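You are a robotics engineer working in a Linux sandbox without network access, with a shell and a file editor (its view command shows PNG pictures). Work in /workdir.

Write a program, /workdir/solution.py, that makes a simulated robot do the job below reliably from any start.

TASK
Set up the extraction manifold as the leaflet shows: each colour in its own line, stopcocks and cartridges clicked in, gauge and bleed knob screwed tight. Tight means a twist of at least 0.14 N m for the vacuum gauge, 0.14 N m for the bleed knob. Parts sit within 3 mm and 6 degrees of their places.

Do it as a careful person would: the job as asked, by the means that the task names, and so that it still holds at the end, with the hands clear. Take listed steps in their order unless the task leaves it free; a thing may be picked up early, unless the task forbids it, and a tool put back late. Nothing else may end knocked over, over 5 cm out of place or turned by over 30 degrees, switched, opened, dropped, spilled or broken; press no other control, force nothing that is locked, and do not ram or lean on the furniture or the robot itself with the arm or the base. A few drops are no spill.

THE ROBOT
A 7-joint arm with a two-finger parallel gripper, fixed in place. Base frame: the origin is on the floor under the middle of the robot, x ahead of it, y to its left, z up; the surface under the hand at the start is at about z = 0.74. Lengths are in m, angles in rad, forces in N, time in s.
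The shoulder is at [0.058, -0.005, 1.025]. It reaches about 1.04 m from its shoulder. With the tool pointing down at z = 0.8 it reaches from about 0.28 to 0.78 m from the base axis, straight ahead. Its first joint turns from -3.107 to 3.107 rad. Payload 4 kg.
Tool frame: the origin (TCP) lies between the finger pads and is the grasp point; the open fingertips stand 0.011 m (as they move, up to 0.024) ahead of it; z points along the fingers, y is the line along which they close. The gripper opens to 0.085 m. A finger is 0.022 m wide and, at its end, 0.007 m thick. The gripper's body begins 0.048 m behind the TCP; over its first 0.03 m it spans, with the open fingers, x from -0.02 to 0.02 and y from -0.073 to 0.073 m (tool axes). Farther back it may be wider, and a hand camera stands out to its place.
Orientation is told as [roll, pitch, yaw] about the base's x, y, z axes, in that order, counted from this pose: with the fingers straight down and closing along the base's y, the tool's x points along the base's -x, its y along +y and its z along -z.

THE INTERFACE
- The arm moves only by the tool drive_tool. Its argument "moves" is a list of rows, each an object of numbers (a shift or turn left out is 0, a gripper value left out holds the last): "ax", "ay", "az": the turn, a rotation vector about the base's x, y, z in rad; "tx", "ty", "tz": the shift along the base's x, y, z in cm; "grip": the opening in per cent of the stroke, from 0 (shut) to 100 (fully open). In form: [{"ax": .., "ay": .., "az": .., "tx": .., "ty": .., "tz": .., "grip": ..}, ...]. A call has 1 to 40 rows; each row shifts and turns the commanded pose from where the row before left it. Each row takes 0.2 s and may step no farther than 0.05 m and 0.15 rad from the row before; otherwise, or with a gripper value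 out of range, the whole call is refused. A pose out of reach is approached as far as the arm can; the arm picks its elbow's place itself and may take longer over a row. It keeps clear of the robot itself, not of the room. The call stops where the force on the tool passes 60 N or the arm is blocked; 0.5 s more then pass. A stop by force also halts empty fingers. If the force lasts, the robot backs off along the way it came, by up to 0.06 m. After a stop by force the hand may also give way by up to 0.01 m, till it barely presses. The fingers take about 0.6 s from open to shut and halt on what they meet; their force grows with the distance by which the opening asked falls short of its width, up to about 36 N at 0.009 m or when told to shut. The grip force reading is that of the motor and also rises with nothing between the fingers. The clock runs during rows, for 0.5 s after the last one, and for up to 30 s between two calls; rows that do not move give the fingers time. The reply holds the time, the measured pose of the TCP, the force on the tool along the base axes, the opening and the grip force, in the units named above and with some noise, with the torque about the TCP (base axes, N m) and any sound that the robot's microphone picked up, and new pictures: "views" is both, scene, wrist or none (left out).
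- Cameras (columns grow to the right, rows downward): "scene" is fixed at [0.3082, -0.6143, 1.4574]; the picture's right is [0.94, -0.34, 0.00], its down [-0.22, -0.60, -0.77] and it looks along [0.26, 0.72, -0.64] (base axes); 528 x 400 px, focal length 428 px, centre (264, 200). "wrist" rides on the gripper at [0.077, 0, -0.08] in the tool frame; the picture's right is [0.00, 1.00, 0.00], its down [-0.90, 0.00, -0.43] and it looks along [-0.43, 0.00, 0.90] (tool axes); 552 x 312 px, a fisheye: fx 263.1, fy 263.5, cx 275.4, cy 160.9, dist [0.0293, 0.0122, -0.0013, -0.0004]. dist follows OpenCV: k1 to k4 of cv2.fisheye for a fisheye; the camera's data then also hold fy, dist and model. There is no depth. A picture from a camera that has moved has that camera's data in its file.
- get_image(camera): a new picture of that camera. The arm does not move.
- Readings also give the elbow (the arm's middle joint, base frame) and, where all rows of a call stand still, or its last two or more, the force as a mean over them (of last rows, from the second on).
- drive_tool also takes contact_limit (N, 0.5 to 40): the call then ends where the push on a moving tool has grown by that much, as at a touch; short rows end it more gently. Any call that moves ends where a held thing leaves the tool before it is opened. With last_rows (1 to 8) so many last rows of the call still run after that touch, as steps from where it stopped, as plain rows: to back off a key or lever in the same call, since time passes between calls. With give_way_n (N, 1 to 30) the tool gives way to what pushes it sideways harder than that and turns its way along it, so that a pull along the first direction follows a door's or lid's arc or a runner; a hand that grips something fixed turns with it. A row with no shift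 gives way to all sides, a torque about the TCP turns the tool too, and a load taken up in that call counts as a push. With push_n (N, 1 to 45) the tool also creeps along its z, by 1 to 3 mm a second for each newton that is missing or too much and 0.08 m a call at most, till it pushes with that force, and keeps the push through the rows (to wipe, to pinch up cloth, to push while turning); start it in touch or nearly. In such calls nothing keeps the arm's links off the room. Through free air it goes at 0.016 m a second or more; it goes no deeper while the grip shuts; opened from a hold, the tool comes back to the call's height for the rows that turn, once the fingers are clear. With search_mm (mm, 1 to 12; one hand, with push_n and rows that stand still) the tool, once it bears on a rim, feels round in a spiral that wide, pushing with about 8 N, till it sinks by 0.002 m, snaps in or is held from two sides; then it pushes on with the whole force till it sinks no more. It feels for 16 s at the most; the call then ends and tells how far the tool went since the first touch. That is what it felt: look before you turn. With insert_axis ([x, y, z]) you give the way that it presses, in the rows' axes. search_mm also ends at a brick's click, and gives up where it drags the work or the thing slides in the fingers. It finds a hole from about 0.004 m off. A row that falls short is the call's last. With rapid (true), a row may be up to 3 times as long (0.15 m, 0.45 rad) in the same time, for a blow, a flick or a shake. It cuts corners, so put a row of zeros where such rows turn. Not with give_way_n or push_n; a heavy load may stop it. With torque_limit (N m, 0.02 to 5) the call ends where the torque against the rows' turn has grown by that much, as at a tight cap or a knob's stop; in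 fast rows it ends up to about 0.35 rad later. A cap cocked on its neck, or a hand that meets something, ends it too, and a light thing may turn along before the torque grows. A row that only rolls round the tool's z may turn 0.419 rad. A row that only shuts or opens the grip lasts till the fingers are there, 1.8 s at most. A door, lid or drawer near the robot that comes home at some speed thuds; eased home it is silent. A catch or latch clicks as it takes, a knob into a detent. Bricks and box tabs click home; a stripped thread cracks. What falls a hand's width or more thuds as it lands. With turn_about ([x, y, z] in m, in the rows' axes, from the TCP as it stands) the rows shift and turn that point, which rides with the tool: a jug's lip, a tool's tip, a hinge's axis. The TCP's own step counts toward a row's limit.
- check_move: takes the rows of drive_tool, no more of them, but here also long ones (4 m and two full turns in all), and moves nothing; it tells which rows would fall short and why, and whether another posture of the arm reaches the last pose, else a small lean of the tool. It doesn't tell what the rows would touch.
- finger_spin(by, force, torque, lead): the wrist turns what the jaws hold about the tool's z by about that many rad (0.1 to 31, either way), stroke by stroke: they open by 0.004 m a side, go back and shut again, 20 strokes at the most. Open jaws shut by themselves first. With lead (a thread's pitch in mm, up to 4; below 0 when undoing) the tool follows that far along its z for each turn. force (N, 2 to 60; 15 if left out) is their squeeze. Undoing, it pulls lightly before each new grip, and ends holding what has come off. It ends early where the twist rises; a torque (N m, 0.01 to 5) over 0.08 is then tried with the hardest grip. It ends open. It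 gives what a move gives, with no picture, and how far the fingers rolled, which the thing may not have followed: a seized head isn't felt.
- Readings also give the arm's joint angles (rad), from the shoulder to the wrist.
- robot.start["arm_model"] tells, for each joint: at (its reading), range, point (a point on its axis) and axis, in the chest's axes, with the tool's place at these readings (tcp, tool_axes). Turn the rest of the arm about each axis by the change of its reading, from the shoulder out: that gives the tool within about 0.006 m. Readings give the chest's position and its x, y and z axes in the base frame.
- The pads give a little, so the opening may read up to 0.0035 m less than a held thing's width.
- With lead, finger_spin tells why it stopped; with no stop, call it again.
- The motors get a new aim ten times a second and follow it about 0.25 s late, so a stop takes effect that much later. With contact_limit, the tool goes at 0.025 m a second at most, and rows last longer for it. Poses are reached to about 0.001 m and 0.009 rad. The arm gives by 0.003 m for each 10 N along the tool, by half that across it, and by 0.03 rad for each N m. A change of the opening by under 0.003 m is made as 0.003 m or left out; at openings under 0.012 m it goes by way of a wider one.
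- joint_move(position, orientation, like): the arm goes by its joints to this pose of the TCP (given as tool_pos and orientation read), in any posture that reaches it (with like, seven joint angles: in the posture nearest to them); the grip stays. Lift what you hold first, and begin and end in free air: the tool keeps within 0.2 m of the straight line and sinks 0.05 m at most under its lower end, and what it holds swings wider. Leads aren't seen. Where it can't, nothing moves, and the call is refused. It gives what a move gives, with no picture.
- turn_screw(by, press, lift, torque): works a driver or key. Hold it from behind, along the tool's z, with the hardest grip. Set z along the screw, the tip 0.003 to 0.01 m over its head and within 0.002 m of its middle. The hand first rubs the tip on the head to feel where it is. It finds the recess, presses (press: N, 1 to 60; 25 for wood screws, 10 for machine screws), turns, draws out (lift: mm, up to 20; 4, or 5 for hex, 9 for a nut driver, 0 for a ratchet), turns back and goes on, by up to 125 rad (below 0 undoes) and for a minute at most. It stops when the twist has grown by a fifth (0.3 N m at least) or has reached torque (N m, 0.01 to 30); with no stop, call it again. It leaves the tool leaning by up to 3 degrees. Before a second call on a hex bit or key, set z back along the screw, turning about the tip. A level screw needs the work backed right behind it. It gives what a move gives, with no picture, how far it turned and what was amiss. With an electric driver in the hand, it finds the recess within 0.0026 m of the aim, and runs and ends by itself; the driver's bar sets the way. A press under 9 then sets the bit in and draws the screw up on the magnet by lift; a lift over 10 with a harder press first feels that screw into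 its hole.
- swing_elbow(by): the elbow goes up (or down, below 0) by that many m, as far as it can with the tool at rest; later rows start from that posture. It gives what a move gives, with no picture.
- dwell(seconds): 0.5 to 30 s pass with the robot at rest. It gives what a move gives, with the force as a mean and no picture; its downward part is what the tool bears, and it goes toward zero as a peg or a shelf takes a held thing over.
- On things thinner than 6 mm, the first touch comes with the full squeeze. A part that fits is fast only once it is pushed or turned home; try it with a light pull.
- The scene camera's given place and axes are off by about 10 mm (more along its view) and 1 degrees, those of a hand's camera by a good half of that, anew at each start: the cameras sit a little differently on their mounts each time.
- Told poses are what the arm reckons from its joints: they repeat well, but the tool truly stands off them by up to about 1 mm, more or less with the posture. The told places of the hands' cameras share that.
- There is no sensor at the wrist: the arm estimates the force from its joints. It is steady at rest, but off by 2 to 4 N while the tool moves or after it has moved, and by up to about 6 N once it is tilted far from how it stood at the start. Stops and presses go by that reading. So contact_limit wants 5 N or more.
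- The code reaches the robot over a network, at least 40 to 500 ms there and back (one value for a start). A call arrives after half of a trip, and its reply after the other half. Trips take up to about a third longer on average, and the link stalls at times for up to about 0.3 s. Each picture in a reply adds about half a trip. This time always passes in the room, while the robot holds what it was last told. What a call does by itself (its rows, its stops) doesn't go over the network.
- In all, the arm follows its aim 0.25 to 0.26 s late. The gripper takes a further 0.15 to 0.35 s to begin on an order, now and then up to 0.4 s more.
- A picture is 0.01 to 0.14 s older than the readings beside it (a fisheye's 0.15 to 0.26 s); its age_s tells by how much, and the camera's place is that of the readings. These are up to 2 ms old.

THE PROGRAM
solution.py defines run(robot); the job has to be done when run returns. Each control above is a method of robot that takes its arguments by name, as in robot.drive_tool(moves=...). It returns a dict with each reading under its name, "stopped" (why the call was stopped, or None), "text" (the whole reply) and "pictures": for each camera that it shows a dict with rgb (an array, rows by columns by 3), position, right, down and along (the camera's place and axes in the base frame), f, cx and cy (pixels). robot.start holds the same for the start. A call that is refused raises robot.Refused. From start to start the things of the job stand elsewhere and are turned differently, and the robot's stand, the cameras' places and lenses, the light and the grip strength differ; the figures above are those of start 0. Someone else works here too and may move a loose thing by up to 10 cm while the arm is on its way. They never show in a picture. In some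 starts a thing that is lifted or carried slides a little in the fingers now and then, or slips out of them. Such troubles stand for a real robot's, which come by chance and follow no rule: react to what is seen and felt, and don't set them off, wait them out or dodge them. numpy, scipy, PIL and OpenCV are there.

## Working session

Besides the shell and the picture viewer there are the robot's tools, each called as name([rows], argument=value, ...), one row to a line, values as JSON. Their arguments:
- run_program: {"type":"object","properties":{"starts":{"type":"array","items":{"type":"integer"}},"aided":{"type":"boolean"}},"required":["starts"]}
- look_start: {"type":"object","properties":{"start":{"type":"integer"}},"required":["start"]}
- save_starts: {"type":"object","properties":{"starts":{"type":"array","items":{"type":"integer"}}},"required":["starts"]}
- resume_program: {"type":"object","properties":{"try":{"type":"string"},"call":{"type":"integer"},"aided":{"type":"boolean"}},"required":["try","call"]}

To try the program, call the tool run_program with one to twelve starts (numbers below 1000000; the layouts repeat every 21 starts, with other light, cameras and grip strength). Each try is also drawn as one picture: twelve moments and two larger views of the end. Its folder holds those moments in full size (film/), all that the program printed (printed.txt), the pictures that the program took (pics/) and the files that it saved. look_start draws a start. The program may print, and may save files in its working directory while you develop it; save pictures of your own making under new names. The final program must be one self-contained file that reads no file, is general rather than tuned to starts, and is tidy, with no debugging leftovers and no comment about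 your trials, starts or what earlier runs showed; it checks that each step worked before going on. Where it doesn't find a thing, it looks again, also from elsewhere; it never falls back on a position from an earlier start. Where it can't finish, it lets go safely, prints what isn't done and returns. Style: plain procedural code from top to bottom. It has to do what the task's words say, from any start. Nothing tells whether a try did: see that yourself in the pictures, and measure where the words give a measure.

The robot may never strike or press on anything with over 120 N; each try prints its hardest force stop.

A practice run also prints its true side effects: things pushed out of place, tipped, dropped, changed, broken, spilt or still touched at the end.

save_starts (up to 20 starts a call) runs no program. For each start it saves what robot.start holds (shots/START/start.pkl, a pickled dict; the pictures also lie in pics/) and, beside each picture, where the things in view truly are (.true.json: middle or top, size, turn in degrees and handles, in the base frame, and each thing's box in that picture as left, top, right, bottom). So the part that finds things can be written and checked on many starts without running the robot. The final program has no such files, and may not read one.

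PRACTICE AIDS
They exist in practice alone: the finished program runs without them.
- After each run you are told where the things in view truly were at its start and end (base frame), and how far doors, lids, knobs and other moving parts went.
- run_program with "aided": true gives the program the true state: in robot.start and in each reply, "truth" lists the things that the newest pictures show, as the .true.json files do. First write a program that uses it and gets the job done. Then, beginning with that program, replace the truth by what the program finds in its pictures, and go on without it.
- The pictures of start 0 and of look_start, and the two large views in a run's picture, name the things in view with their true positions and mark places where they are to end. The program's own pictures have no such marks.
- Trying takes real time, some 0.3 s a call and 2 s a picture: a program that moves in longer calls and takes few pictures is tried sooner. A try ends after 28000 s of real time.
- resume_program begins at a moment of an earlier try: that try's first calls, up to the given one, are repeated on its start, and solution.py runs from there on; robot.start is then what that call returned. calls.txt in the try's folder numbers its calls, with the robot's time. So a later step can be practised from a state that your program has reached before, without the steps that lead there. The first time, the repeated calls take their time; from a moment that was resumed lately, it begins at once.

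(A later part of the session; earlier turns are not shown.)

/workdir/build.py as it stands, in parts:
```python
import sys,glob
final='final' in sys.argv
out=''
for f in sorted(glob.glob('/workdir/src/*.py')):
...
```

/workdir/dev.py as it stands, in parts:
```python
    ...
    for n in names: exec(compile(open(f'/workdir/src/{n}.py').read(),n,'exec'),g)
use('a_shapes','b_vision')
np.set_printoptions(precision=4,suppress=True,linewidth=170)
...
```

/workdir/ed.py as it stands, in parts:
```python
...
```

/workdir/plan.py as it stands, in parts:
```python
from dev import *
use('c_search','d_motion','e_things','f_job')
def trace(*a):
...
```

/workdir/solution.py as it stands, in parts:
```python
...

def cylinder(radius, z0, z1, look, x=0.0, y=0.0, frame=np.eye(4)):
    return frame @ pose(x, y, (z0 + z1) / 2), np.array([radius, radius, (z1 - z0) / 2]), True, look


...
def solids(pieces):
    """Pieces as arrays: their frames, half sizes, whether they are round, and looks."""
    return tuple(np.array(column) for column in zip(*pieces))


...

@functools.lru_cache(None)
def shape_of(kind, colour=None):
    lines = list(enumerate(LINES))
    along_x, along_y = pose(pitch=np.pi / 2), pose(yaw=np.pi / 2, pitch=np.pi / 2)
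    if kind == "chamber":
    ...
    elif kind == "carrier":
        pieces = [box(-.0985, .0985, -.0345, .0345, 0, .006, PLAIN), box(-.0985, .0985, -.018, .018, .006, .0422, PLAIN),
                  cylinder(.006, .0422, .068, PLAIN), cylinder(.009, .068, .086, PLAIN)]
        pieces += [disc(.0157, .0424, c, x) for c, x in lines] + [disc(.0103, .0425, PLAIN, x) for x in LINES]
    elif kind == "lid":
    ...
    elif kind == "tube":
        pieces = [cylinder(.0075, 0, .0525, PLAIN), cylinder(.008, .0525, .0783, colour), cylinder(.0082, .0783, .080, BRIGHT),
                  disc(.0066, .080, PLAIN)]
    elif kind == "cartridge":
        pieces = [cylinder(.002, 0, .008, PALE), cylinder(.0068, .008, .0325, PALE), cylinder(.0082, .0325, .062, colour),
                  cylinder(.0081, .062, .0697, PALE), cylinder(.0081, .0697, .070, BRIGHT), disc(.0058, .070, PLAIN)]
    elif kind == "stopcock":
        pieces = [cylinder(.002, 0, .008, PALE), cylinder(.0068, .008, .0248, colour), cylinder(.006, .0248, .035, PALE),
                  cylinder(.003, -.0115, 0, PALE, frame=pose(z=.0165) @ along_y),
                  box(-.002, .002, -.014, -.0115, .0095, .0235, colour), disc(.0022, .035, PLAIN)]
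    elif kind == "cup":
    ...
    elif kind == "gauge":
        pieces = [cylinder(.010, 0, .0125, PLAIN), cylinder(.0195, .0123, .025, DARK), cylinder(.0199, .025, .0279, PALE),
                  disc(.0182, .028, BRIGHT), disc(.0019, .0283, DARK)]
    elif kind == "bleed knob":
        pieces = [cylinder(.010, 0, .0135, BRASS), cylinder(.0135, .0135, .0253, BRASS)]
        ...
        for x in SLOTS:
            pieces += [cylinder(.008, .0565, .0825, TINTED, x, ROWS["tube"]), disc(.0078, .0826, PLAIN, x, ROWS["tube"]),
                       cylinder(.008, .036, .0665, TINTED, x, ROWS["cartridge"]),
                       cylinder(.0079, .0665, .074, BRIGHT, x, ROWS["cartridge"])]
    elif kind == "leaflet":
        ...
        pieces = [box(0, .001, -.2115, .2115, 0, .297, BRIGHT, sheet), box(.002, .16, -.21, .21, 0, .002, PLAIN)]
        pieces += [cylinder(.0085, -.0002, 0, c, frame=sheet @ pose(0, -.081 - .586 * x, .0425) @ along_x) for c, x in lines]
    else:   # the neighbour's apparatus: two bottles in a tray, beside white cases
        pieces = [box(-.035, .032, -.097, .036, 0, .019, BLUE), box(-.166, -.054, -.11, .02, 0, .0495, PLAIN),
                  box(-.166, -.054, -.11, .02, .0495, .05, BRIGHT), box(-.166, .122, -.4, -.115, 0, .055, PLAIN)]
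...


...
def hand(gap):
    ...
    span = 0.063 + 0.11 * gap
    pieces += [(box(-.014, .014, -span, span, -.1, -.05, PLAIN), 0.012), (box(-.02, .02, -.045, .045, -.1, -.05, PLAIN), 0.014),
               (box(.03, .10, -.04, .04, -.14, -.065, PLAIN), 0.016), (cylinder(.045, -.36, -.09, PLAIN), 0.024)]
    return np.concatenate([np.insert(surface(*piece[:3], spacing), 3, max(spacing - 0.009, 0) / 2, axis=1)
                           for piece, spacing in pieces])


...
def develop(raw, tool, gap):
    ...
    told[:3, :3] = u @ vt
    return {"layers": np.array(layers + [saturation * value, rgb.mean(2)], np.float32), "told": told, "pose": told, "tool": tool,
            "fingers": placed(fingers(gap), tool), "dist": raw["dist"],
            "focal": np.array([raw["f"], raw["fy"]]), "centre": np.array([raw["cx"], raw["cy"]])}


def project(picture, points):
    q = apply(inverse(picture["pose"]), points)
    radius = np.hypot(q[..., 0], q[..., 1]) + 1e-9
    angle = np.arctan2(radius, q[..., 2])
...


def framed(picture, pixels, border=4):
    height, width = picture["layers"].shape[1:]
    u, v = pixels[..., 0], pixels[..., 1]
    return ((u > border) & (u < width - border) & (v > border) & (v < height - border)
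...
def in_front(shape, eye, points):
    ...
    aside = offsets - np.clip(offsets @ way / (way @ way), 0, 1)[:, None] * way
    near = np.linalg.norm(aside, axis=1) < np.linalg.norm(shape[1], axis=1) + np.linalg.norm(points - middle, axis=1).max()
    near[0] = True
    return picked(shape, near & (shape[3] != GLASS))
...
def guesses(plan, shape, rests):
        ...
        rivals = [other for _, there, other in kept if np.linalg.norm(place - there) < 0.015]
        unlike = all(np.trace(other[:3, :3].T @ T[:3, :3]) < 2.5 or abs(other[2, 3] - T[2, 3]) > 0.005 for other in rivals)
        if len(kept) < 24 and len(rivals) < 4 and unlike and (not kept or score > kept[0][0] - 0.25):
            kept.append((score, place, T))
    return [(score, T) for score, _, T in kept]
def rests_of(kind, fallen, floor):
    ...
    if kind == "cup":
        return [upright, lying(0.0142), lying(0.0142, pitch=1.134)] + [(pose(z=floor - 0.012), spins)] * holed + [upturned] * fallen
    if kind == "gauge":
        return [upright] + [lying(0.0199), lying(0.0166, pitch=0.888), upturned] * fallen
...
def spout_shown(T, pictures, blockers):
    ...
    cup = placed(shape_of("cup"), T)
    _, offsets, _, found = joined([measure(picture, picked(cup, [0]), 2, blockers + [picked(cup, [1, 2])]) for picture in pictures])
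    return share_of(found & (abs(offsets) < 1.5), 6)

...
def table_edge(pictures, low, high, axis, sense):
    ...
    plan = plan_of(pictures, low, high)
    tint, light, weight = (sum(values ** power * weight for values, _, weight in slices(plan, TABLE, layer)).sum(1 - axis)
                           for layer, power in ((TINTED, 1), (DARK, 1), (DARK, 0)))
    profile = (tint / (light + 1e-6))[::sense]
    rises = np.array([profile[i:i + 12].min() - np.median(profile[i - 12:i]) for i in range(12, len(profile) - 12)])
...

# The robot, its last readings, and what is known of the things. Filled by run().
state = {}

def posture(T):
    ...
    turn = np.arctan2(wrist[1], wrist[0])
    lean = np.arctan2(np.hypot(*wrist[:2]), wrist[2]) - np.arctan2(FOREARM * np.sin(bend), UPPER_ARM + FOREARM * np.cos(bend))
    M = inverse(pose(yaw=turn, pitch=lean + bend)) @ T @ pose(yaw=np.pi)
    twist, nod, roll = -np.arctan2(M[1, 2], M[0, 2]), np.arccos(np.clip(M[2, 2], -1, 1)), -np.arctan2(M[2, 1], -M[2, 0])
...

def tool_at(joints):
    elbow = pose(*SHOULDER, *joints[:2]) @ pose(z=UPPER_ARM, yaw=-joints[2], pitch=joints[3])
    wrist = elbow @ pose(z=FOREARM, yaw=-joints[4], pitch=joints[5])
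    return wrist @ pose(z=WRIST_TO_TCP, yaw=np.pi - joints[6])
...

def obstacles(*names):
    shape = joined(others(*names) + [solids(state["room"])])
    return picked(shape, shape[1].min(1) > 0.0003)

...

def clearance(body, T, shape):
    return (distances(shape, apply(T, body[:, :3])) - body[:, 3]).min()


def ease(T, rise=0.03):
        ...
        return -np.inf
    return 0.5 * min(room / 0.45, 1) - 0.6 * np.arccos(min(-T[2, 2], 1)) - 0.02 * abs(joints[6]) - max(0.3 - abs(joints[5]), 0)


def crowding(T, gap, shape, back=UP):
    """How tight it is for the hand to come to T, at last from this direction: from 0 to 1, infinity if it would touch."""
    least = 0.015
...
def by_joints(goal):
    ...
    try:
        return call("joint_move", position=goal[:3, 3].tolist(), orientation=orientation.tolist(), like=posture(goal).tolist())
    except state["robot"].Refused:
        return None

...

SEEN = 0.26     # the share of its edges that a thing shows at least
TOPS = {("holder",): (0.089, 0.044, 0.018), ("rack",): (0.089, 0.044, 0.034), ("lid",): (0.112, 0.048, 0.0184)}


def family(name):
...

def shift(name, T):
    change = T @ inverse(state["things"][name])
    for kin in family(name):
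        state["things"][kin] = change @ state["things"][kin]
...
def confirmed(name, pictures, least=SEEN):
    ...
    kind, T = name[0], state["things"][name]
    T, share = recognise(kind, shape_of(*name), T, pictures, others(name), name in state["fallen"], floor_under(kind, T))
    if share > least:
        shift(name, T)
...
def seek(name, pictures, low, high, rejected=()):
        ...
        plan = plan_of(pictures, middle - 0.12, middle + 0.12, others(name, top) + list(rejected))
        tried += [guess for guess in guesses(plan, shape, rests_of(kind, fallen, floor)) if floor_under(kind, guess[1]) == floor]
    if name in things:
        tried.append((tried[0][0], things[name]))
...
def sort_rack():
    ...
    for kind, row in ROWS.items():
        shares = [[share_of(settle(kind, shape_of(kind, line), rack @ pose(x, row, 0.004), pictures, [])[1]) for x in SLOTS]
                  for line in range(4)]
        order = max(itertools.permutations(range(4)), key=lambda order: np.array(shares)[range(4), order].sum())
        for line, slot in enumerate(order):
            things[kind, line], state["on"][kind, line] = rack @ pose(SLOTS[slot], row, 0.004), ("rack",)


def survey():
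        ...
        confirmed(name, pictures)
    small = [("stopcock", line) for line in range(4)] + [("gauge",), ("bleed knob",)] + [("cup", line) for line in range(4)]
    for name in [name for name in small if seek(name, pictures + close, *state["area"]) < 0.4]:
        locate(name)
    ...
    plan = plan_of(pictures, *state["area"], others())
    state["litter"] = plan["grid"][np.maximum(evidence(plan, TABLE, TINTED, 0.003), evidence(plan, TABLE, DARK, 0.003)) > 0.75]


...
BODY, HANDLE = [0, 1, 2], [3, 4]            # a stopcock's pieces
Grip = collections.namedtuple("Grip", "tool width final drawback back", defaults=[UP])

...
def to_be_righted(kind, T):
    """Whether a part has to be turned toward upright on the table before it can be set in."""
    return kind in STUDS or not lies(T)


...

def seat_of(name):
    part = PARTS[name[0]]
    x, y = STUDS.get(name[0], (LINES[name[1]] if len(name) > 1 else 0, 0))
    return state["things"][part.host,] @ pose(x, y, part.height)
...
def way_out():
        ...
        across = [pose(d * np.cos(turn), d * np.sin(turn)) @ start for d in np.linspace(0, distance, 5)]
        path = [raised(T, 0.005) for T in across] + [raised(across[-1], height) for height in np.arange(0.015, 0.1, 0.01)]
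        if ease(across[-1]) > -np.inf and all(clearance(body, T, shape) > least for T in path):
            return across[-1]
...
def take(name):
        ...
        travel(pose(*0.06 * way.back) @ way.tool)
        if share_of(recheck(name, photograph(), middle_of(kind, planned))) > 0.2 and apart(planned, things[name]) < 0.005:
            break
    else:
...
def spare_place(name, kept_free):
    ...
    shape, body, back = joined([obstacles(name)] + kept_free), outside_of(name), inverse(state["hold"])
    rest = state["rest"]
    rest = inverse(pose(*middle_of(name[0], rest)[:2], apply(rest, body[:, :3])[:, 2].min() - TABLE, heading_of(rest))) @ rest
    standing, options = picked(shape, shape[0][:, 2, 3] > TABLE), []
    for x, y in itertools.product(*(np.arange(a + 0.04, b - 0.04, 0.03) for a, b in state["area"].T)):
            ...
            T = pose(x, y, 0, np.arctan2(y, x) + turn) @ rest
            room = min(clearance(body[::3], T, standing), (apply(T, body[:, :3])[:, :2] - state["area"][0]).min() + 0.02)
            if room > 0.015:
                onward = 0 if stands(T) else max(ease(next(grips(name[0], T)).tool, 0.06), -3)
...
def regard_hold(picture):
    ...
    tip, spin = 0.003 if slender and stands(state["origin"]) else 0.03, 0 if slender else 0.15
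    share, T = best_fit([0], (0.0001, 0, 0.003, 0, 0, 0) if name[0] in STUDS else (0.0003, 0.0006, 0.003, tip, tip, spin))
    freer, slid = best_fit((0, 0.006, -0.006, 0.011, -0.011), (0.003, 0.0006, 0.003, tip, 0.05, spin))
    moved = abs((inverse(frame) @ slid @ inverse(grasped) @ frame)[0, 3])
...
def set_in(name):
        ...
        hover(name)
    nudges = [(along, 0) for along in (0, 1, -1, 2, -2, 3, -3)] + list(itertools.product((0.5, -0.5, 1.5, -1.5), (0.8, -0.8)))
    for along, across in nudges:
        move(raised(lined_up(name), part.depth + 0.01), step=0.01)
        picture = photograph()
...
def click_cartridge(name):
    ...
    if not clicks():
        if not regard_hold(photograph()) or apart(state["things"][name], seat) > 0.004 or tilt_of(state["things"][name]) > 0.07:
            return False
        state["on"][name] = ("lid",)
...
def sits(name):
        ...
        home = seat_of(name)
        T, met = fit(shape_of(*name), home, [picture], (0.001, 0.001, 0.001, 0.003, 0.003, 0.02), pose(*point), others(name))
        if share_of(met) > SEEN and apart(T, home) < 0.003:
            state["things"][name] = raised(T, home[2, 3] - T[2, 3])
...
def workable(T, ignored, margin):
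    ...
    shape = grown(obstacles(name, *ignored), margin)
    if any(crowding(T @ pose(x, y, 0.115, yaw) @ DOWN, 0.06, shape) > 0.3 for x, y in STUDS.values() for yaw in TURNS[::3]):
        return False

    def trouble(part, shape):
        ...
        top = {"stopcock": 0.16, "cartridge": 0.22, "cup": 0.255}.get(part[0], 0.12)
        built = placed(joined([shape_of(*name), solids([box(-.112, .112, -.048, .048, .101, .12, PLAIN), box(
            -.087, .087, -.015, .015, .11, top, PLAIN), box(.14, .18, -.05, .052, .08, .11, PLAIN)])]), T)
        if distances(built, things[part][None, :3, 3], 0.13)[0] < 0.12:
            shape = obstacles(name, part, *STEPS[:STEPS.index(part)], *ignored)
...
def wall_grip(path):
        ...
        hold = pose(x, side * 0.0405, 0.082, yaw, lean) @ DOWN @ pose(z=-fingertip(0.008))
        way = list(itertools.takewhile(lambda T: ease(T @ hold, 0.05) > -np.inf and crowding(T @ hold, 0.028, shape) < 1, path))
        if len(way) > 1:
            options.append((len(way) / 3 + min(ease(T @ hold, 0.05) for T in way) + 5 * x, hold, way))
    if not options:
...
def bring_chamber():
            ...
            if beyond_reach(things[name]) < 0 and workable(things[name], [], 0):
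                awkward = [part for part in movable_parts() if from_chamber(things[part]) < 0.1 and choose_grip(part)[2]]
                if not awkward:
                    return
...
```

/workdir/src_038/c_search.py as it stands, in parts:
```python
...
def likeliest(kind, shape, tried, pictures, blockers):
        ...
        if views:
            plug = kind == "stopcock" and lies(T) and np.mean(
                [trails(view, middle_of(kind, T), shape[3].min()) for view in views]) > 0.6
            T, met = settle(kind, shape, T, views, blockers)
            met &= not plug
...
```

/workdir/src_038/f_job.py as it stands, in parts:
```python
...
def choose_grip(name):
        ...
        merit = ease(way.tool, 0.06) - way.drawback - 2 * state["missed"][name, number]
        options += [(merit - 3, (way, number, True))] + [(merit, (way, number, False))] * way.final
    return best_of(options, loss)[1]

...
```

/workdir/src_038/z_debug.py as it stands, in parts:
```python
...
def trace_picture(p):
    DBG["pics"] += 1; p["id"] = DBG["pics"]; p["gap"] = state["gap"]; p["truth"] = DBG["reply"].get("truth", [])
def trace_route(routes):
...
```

```bash
cd /workdir && cat > e1.py <<'E'
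from ed import *
A='a_shapes'
sub(A,'''        pieces = [box(-.0985, .0985, -.0345, .0345, 0, .006, PLAIN), box(-.0985, .0985, -.018, .018, .006, .0422, PLAIN),
''','''        pieces = [box(-.0985, .0985, -.0345, .0345, 0, .006, PLAIN),
                  box(-.0985, .0985, -.018, .018, .006, .0422, PLAIN),
''')
sub(A,'''        pieces = [cylinder(.0075, 0, .0525, PLAIN), cylinder(.008, .0525, .0783, colour), cylinder(.0082, .0783, .080, BRIGHT),
                  disc(.0066, .080, PLAIN)]
''','''        pieces = [cylinder(.0075, 0, .0525, PLAIN), cylinder(.008, .0525, .0783, colour),
                  cylinder(.0082, .0783, .080, BRIGHT), disc(.0066, .080, PLAIN)]
''')
sub(A,'''        pieces = [cylinder(.002, 0, .008, PALE), cylinder(.0068, .008, .0325, PALE), cylinder(.0082, .0325, .062, colour),
                  cylinder(.0081, .062, .0697, PALE), cylinder(.0081, .0697, .070, BRIGHT), disc(.0058, .070, PLAIN)]
''','''        pieces = [cylinder(.002, 0, .008, PALE), cylinder(.0068, .008, .0325, PALE),
                  cylinder(.0082, .0325, .062, colour), cylinder(.0081, .062, .0697, PALE),
                  cylinder(.0081, .0697, .070, BRIGHT), disc(.0058, .070, PLAIN)]
''')
sub(A,'''        pieces = [cylinder(.002, 0, .008, PALE), cylinder(.0068, .008, .0248, colour), cylinder(.006, .0248, .035, PALE),
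                  cylinder(.003, -.0115, 0, PALE, frame=pose(z=.0165) @ along_y),
''','''        pieces = [cylinder(.002, 0, .008, PALE), cylinder(.0068, .008, .0248, colour),
                  cylinder(.006, .0248, .035, PALE), cylinder(.003, -.0115, 0, PALE, frame=pose(z=.0165) @ along_y),
''')
sub(A,'''        pieces = [cylinder(.010, 0, .0125, PLAIN), cylinder(.0195, .0123, .025, DARK), cylinder(.0199, .025, .0279, PALE),
                  disc(.0182, .028, BRIGHT), disc(.0019, .0283, DARK)]
''','''        pieces = [cylinder(.010, 0, .0125, PLAIN), cylinder(.0195, .0123, .025, DARK),
                  cylinder(.0199, .025, .0279, PALE), disc(.0182, .028, BRIGHT), disc(.0019, .0283, DARK)]
''')
sub(A,'''            pieces += [cylinder(.008, .0565, .0825, TINTED, x, ROWS["tube"]), disc(.0078, .0826, PLAIN, x, ROWS["tube"]),
''','''            pieces += [cylinder(.008, .0565, .0825, TINTED, x, ROWS["tube"]),
                       disc(.0078, .0826, PLAIN, x, ROWS["tube"]),
''')
sub(A,'''        pieces += [cylinder(.0085, -.0002, 0, c, frame=sheet @ pose(0, -.081 - .586 * x, .0425) @ along_x) for c, x in lines]
''','''        pieces += [cylinder(.0085, -.0002, 0, c, frame=sheet @ pose(0, -.081 - .586 * x, .0425) @ along_x)
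                   for c, x in lines]
''')
sub(A,'''    pieces += [(box(-.014, .014, -span, span, -.1, -.05, PLAIN), 0.012), (box(-.02, .02, -.045, .045, -.1, -.05, PLAIN), 0.014),
               (box(.03, .10, -.04, .04, -.14, -.065, PLAIN), 0.016), (cylinder(.045, -.36, -.09, PLAIN), 0.024)]
''','''    pieces += [(box(-.014, .014, -span, span, -.1, -.05, PLAIN), 0.012),
               (box(-.02, .02, -.045, .045, -.1, -.05, PLAIN), 0.014),
               (box(.03, .10, -.04, .04, -.14, -.065, PLAIN), 0.016),
               (cylinder(.045, -.36, -.09, PLAIN), 0.024)]
''')
sub(A,'''@functools.lru_cache(None)
def shape_of(kind, colour=None):
''','''@functools.lru_cache(None)
def shape_of(kind, colour=None):
    """A thing's pieces in its own frame."""
''')
sub(A,'''def cylinder(radius, z0, z1, look, x=0.0, y=0.0, frame=np.eye(4)):
''','''def cylinder(radius, z0, z1, look, x=0.0, y=0.0, frame=np.eye(4)):
    """A piece is its frame, its half sizes, whether it is round, and its look."""
''')
sub(A,'''    """Pieces as arrays: their frames, half sizes, whether they are round, and looks."""''','''    """A shape: the pieces as one array for each of their four entries."""''')
B='b_vision'
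sub(B,'''    return {"layers": np.array(layers + [saturation * value, rgb.mean(2)], np.float32), "told": told, "pose": told, "tool": tool,
            "fingers": placed(fingers(gap), tool), "dist": raw["dist"],
''','''    return {"layers": np.array(layers + [saturation * value, rgb.mean(2)], np.float32),
            "told": told, "pose": told, "fingers": placed(fingers(gap), tool), "dist": raw["dist"],
''')
sub('z_debug','''p["gap"] = state["gap"];''','''p["gap"] = state["gap"]; p["tool"] = state["tool"];''')
sub(B,'''    near = np.linalg.norm(aside, axis=1) < np.linalg.norm(shape[1], axis=1) + np.linalg.norm(points - middle, axis=1).max()
''','''    spread = np.linalg.norm(points - middle, axis=1).max()
    near = np.linalg.norm(aside, axis=1) < np.linalg.norm(shape[1], axis=1) + spread
''')
sub(B,'''def project(picture, points):
''','''def project(picture, points):
    """The pixels at which the fisheye shows the points."""
''')
sub(B,'''def framed(picture, pixels, border=4):
''','''def framed(picture, pixels, border=4):
    """Whether the pixels lie in the usable part of the picture."""
''')
C='c_search'
sub(C,'''        unlike = all(np.trace(other[:3, :3].T @ T[:3, :3]) < 2.5 or abs(other[2, 3] - T[2, 3]) > 0.005 for other in rivals)
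''','''        unlike = all(np.trace(other[:3, :3].T @ T[:3, :3]) < 2.5 or abs(other[2, 3] - T[2, 3]) > 0.005
                     for other in rivals)
''')
sub(C,'''        return [upright, lying(0.0142), lying(0.0142, pitch=1.134)] + [(pose(z=floor - 0.012), spins)] * holed + [upturned] * fallen
''','''        return ([upright, lying(0.0142), lying(0.0142, pitch=1.134)]
                + [(pose(z=floor - 0.012), spins)] * holed + [upturned] * fallen)
''')
sub(C,'''    _, offsets, _, found = joined([measure(picture, picked(cup, [0]), 2, blockers + [picked(cup, [1, 2])]) for picture in pictures])
''','''    spout, rest = picked(cup, [0]), picked(cup, [1, 2])
    _, offsets, _, found = joined([measure(picture, spout, 2, blockers + [rest]) for picture in pictures])
''')
sub(C,'''    tint, light, weight = (sum(values ** power * weight for values, _, weight in slices(plan, TABLE, layer)).sum(1 - axis)
                           for layer, power in ((TINTED, 1), (DARK, 1), (DARK, 0)))
''','''    tint, light = (sum(values * weight for values, _, weight in slices(plan, TABLE, layer)).sum(1 - axis)
                   for layer in (TINTED, DARK))
    weight = sum(weight for _, _, weight in slices(plan, TABLE, DARK)).sum(1 - axis)
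''')
D='d_motion'
sub(D,'''    lean = np.arctan2(np.hypot(*wrist[:2]), wrist[2]) - np.arctan2(FOREARM * np.sin(bend), UPPER_ARM + FOREARM * np.cos(bend))
''','''    lean = (np.arctan2(np.hypot(*wrist[:2]), wrist[2])
            - np.arctan2(FOREARM * np.sin(bend), UPPER_ARM + FOREARM * np.cos(bend)))
''')
sub(D,'''    return 0.5 * min(room / 0.45, 1) - 0.6 * np.arccos(min(-T[2, 2], 1)) - 0.02 * abs(joints[6]) - max(0.3 - abs(joints[5]), 0)
''','''    lean, stiff_wrist = np.arccos(min(-T[2, 2], 1)), max(0.3 - abs(joints[5]), 0)
    return 0.5 * min(room / 0.45, 1) - 0.6 * lean - 0.02 * abs(joints[6]) - stiff_wrist
''')
sub(D,'''    """How tight it is for the hand to come to T, at last from this direction: from 0 to 1, infinity if it would touch."""''',
'''    """How tight it is for the hand to come to T, at last from this direction: 0 to 1, infinity if it would touch."""''')
sub(D,'''        return call("joint_move", position=goal[:3, 3].tolist(), orientation=orientation.tolist(), like=posture(goal).tolist())
''','''        return call("joint_move", position=goal[:3, 3].tolist(), orientation=orientation.tolist(),
                    like=posture(goal).tolist())
''')
sub(D,'''# The robot, its last readings, and what is known of the things. Filled by run().
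''','''# What the program knows; filled by run().
#   robot, tool, gap, joints    the robot and its last readings
#   mount                       the hand camera's error on its mount
#   room, end, area, litter     the furniture, the table's left end, its usable part, and spots of other things on it
#   things, on                  each thing's pose by its name, and what it stands in or on
#   fallen, missed              the parts that may rest in any way, and the grips that have failed
#   held, hold, grasped         the part in the hand, and its pose in the tool's frame, now and when it was taken
#   origin, rest                where that part was taken from, and how it is to be put aside
''')
sub(D,'''def tool_at(joints):
''','''def tool_at(joints):
    """The tool's pose at these joint angles."""
''')
sub(D,'''def obstacles(*names):
''','''def obstacles(*names):
    """One shape of the room and all things but these, without what is only printed on them."""
''')
sub(D,'''def clearance(body, T, shape):
''','''def clearance(body, T, shape):
    """The least distance between the shape and the body's points, if the body is at T."""
''')
E_='e_things'
sub(E_,'''    T, share = recognise(kind, shape_of(*name), T, pictures, others(name), name in state["fallen"], floor_under(kind, T))
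''','''    fallen, floor = name in state["fallen"], floor_under(kind, T)
    T, share = recognise(kind, shape_of(*name), T, pictures, others(name), fallen, floor)
''')
sub(E_,'''        tried += [guess for guess in guesses(plan, shape, rests_of(kind, fallen, floor)) if floor_under(kind, guess[1]) == floor]
''','''        tried += [(score, T) for score, T in guesses(plan, shape, rests_of(kind, fallen, floor))
                  if floor_under(kind, T) == floor]
''')
sub(E_,'''        shares = [[share_of(settle(kind, shape_of(kind, line), rack @ pose(x, row, 0.004), pictures, [])[1]) for x in SLOTS]
                  for line in range(4)]
        order = max(itertools.permutations(range(4)), key=lambda order: np.array(shares)[range(4), order].sum())
''','''        places = [rack @ pose(x, row, 0.004) for x in SLOTS]
        shares = np.array([[share_of(settle(kind, shape_of(kind, line), T, pictures, [])[1]) for T in places]
                           for line in range(4)])
        order = max(itertools.permutations(range(4)), key=lambda order: shares[range(4), order].sum())
''')
sub(E_,'''            things[kind, line], state["on"][kind, line] = rack @ pose(SLOTS[slot], row, 0.004), ("rack",)
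''','''            things[kind, line], state["on"][kind, line] = places[slot], ("rack",)
''')
sub(E_,'''    small = [("stopcock", line) for line in range(4)] + [("gauge",), ("bleed knob",)] + [("cup", line) for line in range(4)]
''','''    small = [name for kind in ("stopcock", "gauge", "bleed knob", "cup") for name in STEPS if name[0] == kind]
''')
sub(E_,'''    state["litter"] = plan["grid"][np.maximum(evidence(plan, TABLE, TINTED, 0.003), evidence(plan, TABLE, DARK, 0.003)) > 0.75]
''','''    marks = np.maximum(evidence(plan, TABLE, TINTED, 0.003), evidence(plan, TABLE, DARK, 0.003))
    state["litter"] = plan["grid"][marks > 0.75]
''')
sub(E_,'''SEEN = 0.26     # the share of its edges that a thing shows at least
''','''SEEN = 0.26     # the share of its edges that a thing shows at least

# The flat tops on which a small part may rest: half length, half width and height.
''')
sub(E_,'''def shift(name, T):
''','''def shift(name, T):
    """Notes a thing's new pose. Its family goes along."""
''')
F='f_job'
sub(F,'''    return kind in STUDS or not lies(T)
''','''    return kind in ("tube", *STUDS) or not lies(T)
''')
sub(F,'''Grip = collections.namedtuple(''','''
# The tool's pose, the width between the pads, whether the part can be set upright from this grip,
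# how much worse it is than the best one, and the direction from which the hand comes to it.
Grip = collections.namedtuple(''')
sub(F,'''def seat_of(name):
''','''def seat_of(name):
    """Where a part comes to rest in its place, before it is pushed or screwed home."""
''')
sub(F,'''        path = [raised(T, 0.005) for T in across] + [raised(across[-1], height) for height in np.arange(0.015, 0.1, 0.01)]
''','''        path = [raised(T, 0.005) for T in across] + [raised(across[-1], up) for up in np.arange(0.015, 0.1, 0.01)]
''')
sub(F,'''        if share_of(recheck(name, photograph(), middle_of(kind, planned))) > 0.2 and apart(planned, things[name]) < 0.005:
''','''        met = recheck(name, photograph(), middle_of(kind, planned))
        if share_of(met) > 0.2 and apart(planned, things[name]) < 0.005:
''')
sub(F,'''    rest = state["rest"]
    rest = inverse(pose(*middle_of(name[0], rest)[:2], apply(rest, body[:, :3])[:, 2].min() - TABLE, heading_of(rest))) @ rest
''','''    rest, lowest = state["rest"], apply(state["rest"], body[:, :3])[:, 2].min()
    rest = inverse(pose(*middle_of(name[0], rest)[:2], lowest - TABLE, heading_of(rest))) @ rest
''')
sub(F,'''            room = min(clearance(body[::3], T, standing), (apply(T, body[:, :3])[:, :2] - state["area"][0]).min() + 0.02)
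''','''            to_edge = (apply(T, body[:, :3])[:, :2] - state["area"][0]).min() + 0.02
            room = min(clearance(body[::3], T, standing), to_edge)
''')
sub(F,'''    share, T = best_fit([0], (0.0001, 0, 0.003, 0, 0, 0) if name[0] in STUDS else (0.0003, 0.0006, 0.003, tip, tip, spin))
''','''    spreads = (0.0001, 0, 0.003, 0, 0, 0) if name[0] in STUDS else (0.0003, 0.0006, 0.003, tip, tip, spin)
    share, T = best_fit([0], spreads)
''')
sub(F,'''    nudges = [(along, 0) for along in (0, 1, -1, 2, -2, 3, -3)] + list(itertools.product((0.5, -0.5, 1.5, -1.5), (0.8, -0.8)))
''','''    nudges = [(along, 0) for along in (0, 1, -1, 2, -2, 3, -3)]
    nudges += itertools.product((0.5, -0.5, 1.5, -1.5), (0.8, -0.8))
''')
sub(F,'''        if not regard_hold(photograph()) or apart(state["things"][name], seat) > 0.004 or tilt_of(state["things"][name]) > 0.07:
''','''        seen = regard_hold(photograph())
        if not seen or apart(state["things"][name], seat) > 0.004 or tilt_of(state["things"][name]) > 0.07:
''')
sub(F,'''        T, met = fit(shape_of(*name), home, [picture], (0.001, 0.001, 0.001, 0.003, 0.003, 0.02), pose(*point), others(name))
''','''        spreads = (0.001, 0.001, 0.001, 0.003, 0.003, 0.02)
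        T, met = fit(shape_of(*name), home, [picture], spreads, pose(*point), others(name))
''')
sub(F,'''    if any(crowding(T @ pose(x, y, 0.115, yaw) @ DOWN, 0.06, shape) > 0.3 for x, y in STUDS.values() for yaw in TURNS[::3]):
''','''    if any(crowding(T @ pose(x, y, 0.115, yaw) @ DOWN, 0.06, shape) > 0.3
           for x, y in STUDS.values() for yaw in TURNS[::3]):
''')
sub(F,'''        built = placed(joined([shape_of(*name), solids([box(-.112, .112, -.048, .048, .101, .12, PLAIN), box(
            -.087, .087, -.015, .015, .11, top, PLAIN), box(.14, .18, -.05, .052, .08, .11, PLAIN)])]), T)
''','''        added = [box(-.112, .112, -.048, .048, .101, .12, PLAIN), box(-.087, .087, -.015, .015, .11, top, PLAIN),
                 box(.14, .18, -.05, .052, .08, .11, PLAIN)]
        built = placed(joined([shape_of(*name), solids(added)]), T)
''')
sub(F,'''        way = list(itertools.takewhile(lambda T: ease(T @ hold, 0.05) > -np.inf and crowding(T @ hold, 0.028, shape) < 1, path))
''','''        way = list(itertools.takewhile(
            lambda T: ease(T @ hold, 0.05) > -np.inf and crowding(T @ hold, 0.028, shape) < 1, path))
''')
sub(F,'''                awkward = [part for part in movable_parts() if from_chamber(things[part]) < 0.1 and choose_grip(part)[2]]
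''','''                near = [part for part in movable_parts() if from_chamber(things[part]) < 0.1]
                awkward = [part for part in near if choose_grip(part)[2]]
''')
E
python3 e1.py && python3 build.py final && awk 'length>120' solution.py; python3 - <<'E'
import ast,re
s=open('/workdir/solution.py').read(); t=ast.parse(s)
names=[n.name for n in t.body if isinstance(n,(ast.FunctionDef,ast.ClassDef))]+[x.id for n in t.body if isinstance(n,ast.Assign) for tg in n.targets for x in ast.walk(tg) if isinstance(x,ast.Name)]
print('unused',[n for n in names if len(re.findall(r'\b'+n+r'\b',s))<2])
for f in ast.walk(t):
    if isinstance(f,ast.FunctionDef):
        st={x.id for x in ast.walk(f) if isinstance(x,ast.Name) and isinstance(x.ctx,ast.Store)}|{a.arg for a in f.args.args}
        ld={x.id for x in ast.walk(f) if isinstance(x,ast.Name) and isinstance(x.ctx,ast.Load)}
        if st-ld-{'_'}: print(f.name,st-ld-{'_'})
print('no doc',[n.name for n in t.body if isinstance(n,ast.FunctionDef) and not ast.get_docstring(n)])
E
```

```text
1838 lines
unused ['YELLOW', 'GREEN']
no doc ['unscrew', 'apply', 'raised', 'wrap', 'apart', 'disc', 'box', 'placed', 'grown', 'joined', 'picked', 'stands', 'lies', 'middle_of', 'call', 'jaws', 'called', 'arrived', 'tilt_of', 'from_chamber', 'put_aside', 'run']
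```

```bash
cd /workdir && grep -n REFUSED runs/038_start49/log.txt | cut -c1-40; python3 lg.py 038_start49 98 101 | cut -c1-100; grep -E "^\[(100|560) " runs/038_start49/log.txt | cut -c1-60; sed -n '99,103p;559,565p' runs/038_start49/calls.txt | cut -c1-100; cat > x1.py <<'E'

def experiment(steps):
    name=steps[0]; take(name)
    T=pose(0.43,-0.27,TABLE+0.012,2.0,0.0); goal=T@inverse(state["hold"])
    goal=within_reach(pose(*goal[:3,3],np.pi+0.4,0.5)@DOWN)
    travel(raised(goal,0.05)); move(goal); state["held"]=None; jaws(0.06); move(raised(state["tool"],0.08))
    state["things"][name]=state["origin"]; state["fallen"].add(name)
    install(name); print("done")
E
python3 exp.py 038_start49 100 x1.py
```

```text
194:[395 1402s cpu134]    REFUSED [ 0.4 
212:[450 1556s cpu141]    REFUSED [0.4  
100 recheck #48 chamber 0.50 d -0.2,-0.1,-0.5 r 0.0,0.0,-0.0 T:-1.8,-0.1,-0.5 0.1deg
100 sits #49 carrier 0.91 d 1.4,0.1,-1.1 r 0.0,0.0,0.2 T:-0.3,0.5,-1.1 0.3deg
100 STEP tube0
[100 412s cpu102]   recheck #48 chamber 0.50 d -0.2,-0.1,-0.
[100 412s cpu103]   sits #49 carrier 0.91 d 1.4,0.1,-1.1 r 0
[100 412s cpu103] STEP tube0
[560 1864s cpu158] STEP cartridge0
99 411.3 s drive_tool
100 412.5 s drive_tool
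101 414.0 s drive_tool
102 417.8 s joint_move
103 419.1 s drive_tool
559 1861.8 s drive_tool
560 1863.6 s drive_tool
561 1869.8 s joint_move
562 1871.1 s drive_tool
563 1872.3 s drive_tool
564 1878.9 s joint_move
565 1880.0 s drive_tool
1931 lines
```

resume_program(try="038_start49", call=100, aided=true)

```text
start 49: the program ran to its end; ended at 986 s after 251 calls; force stops 0; side effects: none; picture: runs/039_start49/film.png
truly, at the start (base frame, m): glass vacuum chamber middle [0.597, 0.189, 0.794], turned 82.0 degrees; tube carrier middle [0.399, 0.443, 0.783], turned 7.0 degrees; chamber lid middle [0.45, 0.21, 0.76], turned -90.0 degrees; collection tube middle [0.607, 0.437, 0.784], turned -116.0 degrees; sample cup middle [0.326, -0.047, 0.764], turned 17.0 degrees; collection tube middle [0.648, 0.52, 0.784], turned -116.0 degrees; sample cup middle [0.486, -0.18, 0.764], turned -123.0 degrees; collection tube middle [0.587, 0.396, 0.784], turned -116.0 degrees; sample cup middle [0.514, -0.053, 0.764], turned 66.0 degrees; collection tube middle [0.627, 0.479, 0.784], turned -116.0 degrees; sample cup middle [0.675, -0.081, 0.764], turned 108.0 degrees; stopcock middle [0.549, -0.006, 0.746], turned -133.0 degrees; sorbent cartridge middle [0.544, 0.417, 0.779], turned -116.0 degrees; stopcock middle [0.471, -0.103, 0.746], turned 47.0 degrees; sorbent cartridge middle [0.564, 0.459, 0.779], turned -116.0 degrees; stopcock middle [0.396, 0.052, 0.746], turned 27.0 degrees
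truly, at the end (base frame, m): glass vacuum chamber middle [0.605, 0.174, 0.794], turned 90.0 degrees; tube carrier middle [0.615, 0.142, 0.794], turned 90.0 degrees; chamber lid middle [0.45, 0.21, 0.76], turned -90.0 degrees; collection tube middle [0.422, -0.265, 0.748], turned -62.0 degrees; sample cup middle [0.326, -0.047, 0.764], turned 17.0 degrees; sample cup middle [0.486, -0.18, 0.764], turned -123.0 degrees; sample cup middle [0.675, -0.081, 0.764], turned 108.0 degrees; stopcock middle [0.471, -0.103, 0.746], turned 47.0 degrees; stopcock middle [0.396, 0.052, 0.746], turned 27.0 degrees; stopcock middle [0.454, -0.052, 0.746], turned 44.0 degrees; vacuum gauge middle [0.343, 0.264, 0.754], turned -139.0 degrees; bleed knob middle [0.467, 0.027, 0.753], turned 102.0 degrees; red tube end middle [0.34, -0.28, 0.746], turned -175.0 degrees; green tube end middle [0.3, -0.291, 0.746], turned -175.0 degrees; black tube end middle [0.38, -0.473, 0.746], turned -175.0 degrees; low parts block middle [0.59, -0.11, 0.75], turned -90.0 degrees
n _run
    experiment(steps)
    ~~~~~~~~~~^^^^^^^
  File "solution.py", line 1945, in experiment
    install(
```

```bash
cd /workdir && python3 lg.py 039_start49 118 300 | grep -v recheck | cut -c1-170 | head -50; tail -8 runs/039_start49/log.txt | cut -c1-200
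```

```text
125 confirm #3 tube0 0.07 d -1.5,-2.7,0.0 r -0.0,0.0,0.0 T:none
131 seek #4 tube0 0.41 d -191.4,-96.8,23.2 r 94.6,8.7,48.6 at 0.416 0.341 0.767 -53 lying T:none
136 confirm #5 tube0 0.31 d -0.9,5.0,-0.8 r -0.9,-0.7,-5.3 T:none
136 confirm #6 tube0 0.24 d 0.6,-4.6,0.4 r 0.5,0.3,0.8 T:none
161 seek #7 tube0 0.64 d -79.3,-648.1,-18.6 r -0.1,-0.2,80.2 at 0.335 -0.302 0.748 21 lying T:none
168 confirm #8 tube0 0.68 d -0.4,-0.1,0.2 r -0.1,0.2,-0.2 T:none
168 confirm #9 tube0 0.73 d -0.1,0.2,-0.0 r 0.0,-0.0,-0.2 T:none
168 grip ('tube', 0) (3, True)
175 grasp tube0 gap 0.0112 force 0.000 off [ 0.17 -0.36  0.14]
175 TROUBLE ('tube', 0) the fingers missed it
185 confirm #11 tube0 0.23 d 80.3,19.4,-0.2 r 0.3,0.1,160.5 T:none
192 seek #12 tube0 0.73 d 209.1,49.7,-0.2 r 0.4,0.1,174.7 at 0.544 -0.252 0.748 -164 lying T:-0.3,1.0,0.0 tilt90
199 confirm #13 tube0 0.69 d 0.5,0.2,0.2 r 0.1,-0.3,0.4 T:0.2,1.0,0.0 tilt90
199 confirm #14 tube0 0.78 d -0.1,0.0,0.1 r -0.0,-0.1,-0.1 T:0.1,1.0,0.0 tilt90
199 grip ('tube', 0) (2, True)
206 grasp tube0 gap 0.0161 force 19.900 off [-0.52 -0.24 -0.36]
219 confirm #16 tube0 0.74 d -1.4,3.2,0.2 r 0.1,0.0,-0.6 T:0.5,1.4,0.0 tilt90
219 confirm #17 tube0 0.83 d -0.3,0.2,0.1 r 0.1,-0.1,0.2 T:0.2,1.4,0.0 tilt90
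219 grip ('tube', 0) (2, True)
226 grasp tube0 gap 0.0157 force 19.600 off [-0.53  0.06 -0.16]
239 confirm #19 tube0 0.74 d 0.4,0.0,-0.5 r -0.2,0.3,-0.5 T:0.3,0.8,0.0 tilt90
239 confirm #20 tube0 0.80 d -0.3,0.1,0.1 r 0.0,-0.1,0.1 T:-0.0,0.8,-0.0 tilt90
239 grip ('tube', 0) (2, True)
246 grasp tube0 gap 0.0157 force 19.800 off [-0.17 -0.95  0.04]
259 confirm #22 tube0 0.73 d 0.6,0.4,0.0 r -0.0,0.1,0.2 T:0.4,0.9,0.0 tilt90
259 confirm #23 tube0 0.80 d -0.4,-0.2,0.1 r 0.0,-0.1,0.0 T:-0.0,0.7,0.0 tilt90
259 grip ('tube', 0) (2, True)
266 grasp tube0 gap 0.0157 force 19.700 off [0.61 0.66 0.14]
279 confirm #25 tube0 0.72 d -1.0,2.3,0.2 r -0.0,0.1,0.5 T:0.1,1.2,0.0 tilt90
279 confirm #26 tube0 0.79 d -0.1,-0.2,0.0 r 0.0,-0.1,-0.1 T:-0.1,1.1,-0.0 tilt90
279 grip ('tube', 0) (2, True)
286 grasp tube0 gap 0.0157 force 20.400 off [0.64 0.22 0.04]
299 confirm #28 tube0 0.73 d 0.3,1.1,0.0 r -0.1,0.1,0.5 T:0.3,1.4,0.0 tilt90
299 confirm #29 tube0 0.79 d -0.2,-0.3,0.0 r 0.0,-0.0,-0.0 T:0.1,1.2,0.0 tilt90
299 grip ('tube', 0) (2, True)
  File "solution.py", line 1945, in experiment
    install(name); print("done")
    ~~~~~~~^^^^^^
  File "solution.py", line 1702, in install
    raise Stuck(f"{called(name)}: {reason}")
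<run_path>.Stuck: tube of the red line: the fingers missed it

[351 986s cpu21] END pics 54
```

```bash
cd /workdir && cat > e1.py <<'E'
from ed import *
sub('f_job','''        options += [(merit - 3, (way, number, True))] + [(merit, (way, number, False))] * way.final
''','''        detour = 2 if way.final and not stands(T) and to_be_righted(name[0], T) else 3
        options += [(merit - detour, (way, number, True))] + [(merit, (way, number, False))] * way.final
''')
sub('c_search','''            plug = kind == "stopcock" and lies(T) and np.mean(
                [trails(view, middle_of(kind, T), shape[3].min()) for view in views]) > 0.6
''','''            frames, _, _, looks = placed(shape, T)
            plug = lies(T) and looks.min() < BRASS and np.mean(
                [trails(view, frames[looks.argmin(), :3, 3], looks.min()) for view in views]) > 0.6
''')
E
python3 e1.py; sed -n '/^def trails/,/^def spout/p' src/c_search.py; python3 exp.py 038_start49 100 x1.py
```

```text
def trails(picture, point, colour):
    """Whether the colour at a point runs on far from it, as from a plug along its cable."""
    layer, (u, v) = picture["layers"][colour], project(picture, point).astype(int)
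    patches = cv2.connectedComponents((layer >= 0.3 * layer[v - 1:v + 2, u - 1:u + 2].mean()).astype(np.uint8))[1]
    length = np.ptp(np.argwhere(patches == patches[v, u]), axis=0).max() / picture["focal"][0]
    return length * np.linalg.norm(picture["pose"][:3, 3] - point) > 0.06


def spout_shown(T, pictures, blockers):
1933 lines
```

```bash
cd /workdir && cat > e1.py <<'E'
from ed import *
sub('c_search','''    layer, (u, v) = picture["layers"][colour], project(picture, point).astype(int)
''','''    layer = picture["layers"][colour]
    u, v = np.clip(project(picture, point), 1, np.array(layer.shape[::-1]) - 2).astype(int)
''')
E
python3 e1.py; python3 exp.py 038_start49 100 x1.py
```

```text
1934 lines
```

resume_program(try="038_start49", call=100, aided=true)

```text
start 49: the program ran to its end; ended at 941 s after 209 calls; force stops 0; side effects: none; picture: runs/040_start49/film.png
truly, at the start (base frame, m): glass vacuum chamber middle [0.597, 0.189, 0.794], turned 82.0 degrees; tube carrier middle [0.399, 0.443, 0.783], turned 7.0 degrees; chamber lid middle [0.45, 0.21, 0.76], turned -90.0 degrees; collection tube middle [0.607, 0.437, 0.784], turned -116.0 degrees; sample cup middle [0.326, -0.047, 0.764], turned 17.0 degrees; collection tube middle [0.648, 0.52, 0.784], turned -116.0 degrees; sample cup middle [0.486, -0.18, 0.764], turned -123.0 degrees; collection tube middle [0.587, 0.396, 0.784], turned -116.0 degrees; sample cup middle [0.514, -0.053, 0.764], turned 66.0 degrees; collection tube middle [0.627, 0.479, 0.784], turned -116.0 degrees; sample cup middle [0.675, -0.081, 0.764], turned 108.0 degrees; stopcock middle [0.549, -0.006, 0.746], turned -133.0 degrees; sorbent cartridge middle [0.544, 0.417, 0.779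], turned -116.0 degrees; stopcock middle [0.471, -0.103, 0.746], turned 47.0 degrees; sorbent cartridge middle [0.564, 0.459, 0.779], turned -116.0 degrees; stopcock middle [0.396, 0.052, 0.746], turned 27.0 degrees
truly, at the end (base frame, m): glass vacuum chamber middle [0.605, 0.174, 0.794], turned 90.0 degrees; tube carrier middle [0.615, 0.142, 0.794], turned 90.0 degrees; chamber lid middle [0.45, 0.21, 0.76], turned -90.0 degrees; collection tube middle [0.615, 0.07, 0.797], turned -143.0 degrees; sample cup middle [0.326, -0.047, 0.764], turned 17.0 degrees; collection tube middle [0.648, 0.52, 0.784], turned -116.0 degrees; sample cup middle [0.486, -0.18, 0.764], turned -123.0 degrees; collection tube middle [0.587, 0.396, 0.784], turned -116.0 degrees; sample cup middle [0.514, -0.053, 0.764], turned 66.0 degrees; collection tube middle [0.627, 0.479, 0.784], turned -116.0 degrees; sample cup middle [0.675, -0.081, 0.764], turned 108.0 degrees; stopcock middle [0.549, -0.006, 0.746], turned -133.0 degrees; sorbent cartridge middle [0.544, 0.417, 0.779], turned -116.0 degrees; stopcock middle [0.471, -0.103, 0.746], turned 47.0 degrees; sorbent cartridge middle [0.564, 0.459, 0.779], turned -116.0 degrees; stopcock middle [0.396, 0.052, 0.746], turned 27.0 degrees
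done
```

```bash
cd /workdir && python3 lg.py 040_start49 118 300 | grep -v recheck | cut -c1-150 | head -50
```

```text
125 confirm #3 tube0 0.07 d -1.0,-3.3,0.0 r -0.0,-0.0,0.0 T:none
131 seek #4 tube0 0.34 d -83.3,-142.9,22.5 r 52.4,-78.2,-46.3 at 0.523 0.295 0.767 -176 lying T:none
136 confirm #5 tube0 0.32 d -3.9,3.2,0.0 r 0.0,-0.0,5.2 T:none
136 confirm #6 tube0 0.27 d 1.6,-3.2,0.2 r 0.0,-0.2,-2.8 T:none
136 grip ('tube', 0) (0, True)
147 confirm #8 tube0 0.32 d -1.2,-1.3,0.5 r 0.1,-0.7,-0.6 T:none
154 seek #9 tube0 0.30 d -130.7,-30.4,-0.3 r 0.7,0.1,-169.7 at 0.390 0.265 0.766 16 lying T:none
159 confirm #10 tube0 0.28 d 5.9,-16.0,-0.2 r 0.1,-0.3,18.8 T:none
159 confirm #11 tube0 0.30 d 7.4,-9.9,-0.1 r 0.1,-0.1,9.6 T:none
159 grip ('tube', 0) (3, True)
166 confirm #13 tube0 0.25 d -3.0,4.4,-0.0 r 0.0,-0.0,-4.0 T:none
173 seek #14 tube0 0.41 d 57.4,-20.5,0.3 r -0.5,0.2,54.9 at 0.461 0.219 0.767 100 lying T:none
178 confirm #15 tube0 0.28 d -11.3,1.7,-0.2 r 0.2,0.0,-11.6 T:none
178 confirm #16 tube0 0.24 d -11.4,-2.0,0.6 r -0.9,0.2,-13.0 T:none
203 seek #17 tube0 0.68 d 4.3,-474.9,-18.3 r -0.1,-0.2,114.0 at 0.454 -0.255 0.748 -157 lying T:0.6,1.1,0.0 tilt90
210 confirm #18 tube0 0.74 d 0.2,-0.2,-0.3 r -0.2,0.4,0.0 T:0.8,0.9,0.0 tilt90
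210 confirm #19 tube0 0.82 d -0.1,-0.3,-0.1 r -0.0,0.1,-0.0 T:0.7,0.5,-0.0 tilt90
210 grip ('tube', 0) (0, True)
219 grasp tube0 gap 0.0112 force 0.000 off [ 0.54 -0.23  0.43]
219 TROUBLE ('tube', 0) the fingers missed it
229 confirm #21 tube0 0.04 d -23.5,17.5,0.3 r 0.3,-0.3,45.1 T:none
236 seek #22 tube0 0.76 d 87.1,2.8,0.1 r 0.0,-0.1,-5.1 at 0.541 -0.252 0.748 -162 lying T:-0.5,2.0,0.0 tilt90
243 confirm #23 tube0 0.71 d 1.1,-1.0,0.3 r 0.1,-0.4,-0.6 T:0.5,1.4,0.0 tilt90
243 confirm #24 tube0 0.79 d -0.4,0.2,0.0 r 0.0,-0.0,0.2 T:0.2,1.4,0.0 tilt90
243 grip ('tube', 0) (2, True)
250 grasp tube0 gap 0.0161 force 19.000 off [-0.49 -0.53 -0.26]
263 confirm #26 tube0 0.74 d -0.4,0.6,-0.2 r 0.0,0.6,0.6 T:0.9,1.7,0.0 tilt90
263 confirm #27 tube0 0.81 d -0.1,-0.3,-0.1 r -0.1,0.1,-0.2 T:0.7,1.6,0.0 tilt90
263 grip ('tube', 0) (0, True)
272 grasp tube0 gap 0.0161 force 22.400 off [ 0.18  0.3  -0.17]
274 REFUSED [ 0.39 -0.28  0.92] [-1.23  0.54 -0.    1.95 -0.93  1.05  2.37] [ 0.44 -0.24  0.92] [-1.08  0.54  0.    1.94 -0.98  1.01 -0.8 ]
285 confirm #29 tube0 0.58 d -0.6,0.5,0.0 r -0.0,-0.0,0.0 T:-0.7,0.8,-0.4
285 confirm #30 tube0 0.67 d 0.1,0.1,0.0 r -0.0,-0.0,0.0 T:-0.6,0.9,-0.4
285 grip ('tube', 0) (10, False)
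292 grasp tube0 gap 0.0161 force 38.500 off [ 0.1  -0.03  1.17]
297 hold #33 tube0 0.69 d -0.0,0.6,-1.5 r 0.1,-0.1,-0.0 T:-0.4,-0.2,-1.8
299 hold #35 tube0 0.63 d -0.2,0.7,-1.3 r 0.1,-0.0,-0.0 T:-0.2,0.1,-1.4 tilt1
```

```bash
cd /workdir && grep -h -E "confirm #[0-9]+ (stopcock|tube|cartridge|cup|gauge|bleed)" runs/03[678]_*/log.txt | sed -E 's/^\[[^]]*\] +confirm #[0-9]+ //; s/bleed knob/knob/' | awk '{k=$1; sub(/[0-9]$/,"",k); ok=($0 ~ /T:none/)?"none":(($0 ~ /T:/)?"true":"?"); print k, ok, int($2*10)/10}' | sort | uniq -c | awk '{a[$2" "$3]=a[$2" "$3]" "$4":"$1} END{for(k in a) print k, a[k]}' | sort; python3 exp.py 038_start49 560 x1.py
```

```text
cartridge none  0.3:1 0.4:11 0.5:16 0.6:51 0.7:51 0.8:2
cartridge true  0.5:1 0.6:31 0.7:100 0.8:8
cup none  0:8 0.1:36 0.2:73 0.3:5 0.4:8
cup true  0.2:4 0.3:17 0.4:16 0.5:14 0.6:40 0.7:175 0.8:52 0.9:1
gauge ?  0:1 0.3:1 0.4:12 0.5:55 0.6:12
knob ?  0:3 0.1:1 0.3:2 0.4:9 0.5:16 0.6:33 0.7:24
stopcock none  0:6 0.2:4 0.3:1 0.5:4 0.6:27 0.7:47 0.8:34
stopcock true  0:3 0.5:10 0.6:77 0.7:219 0.8:87 0.9:1
tube true  0.4:5 0.5:26 0.6:125 0.7:110 0.8:14
1934 lines
```

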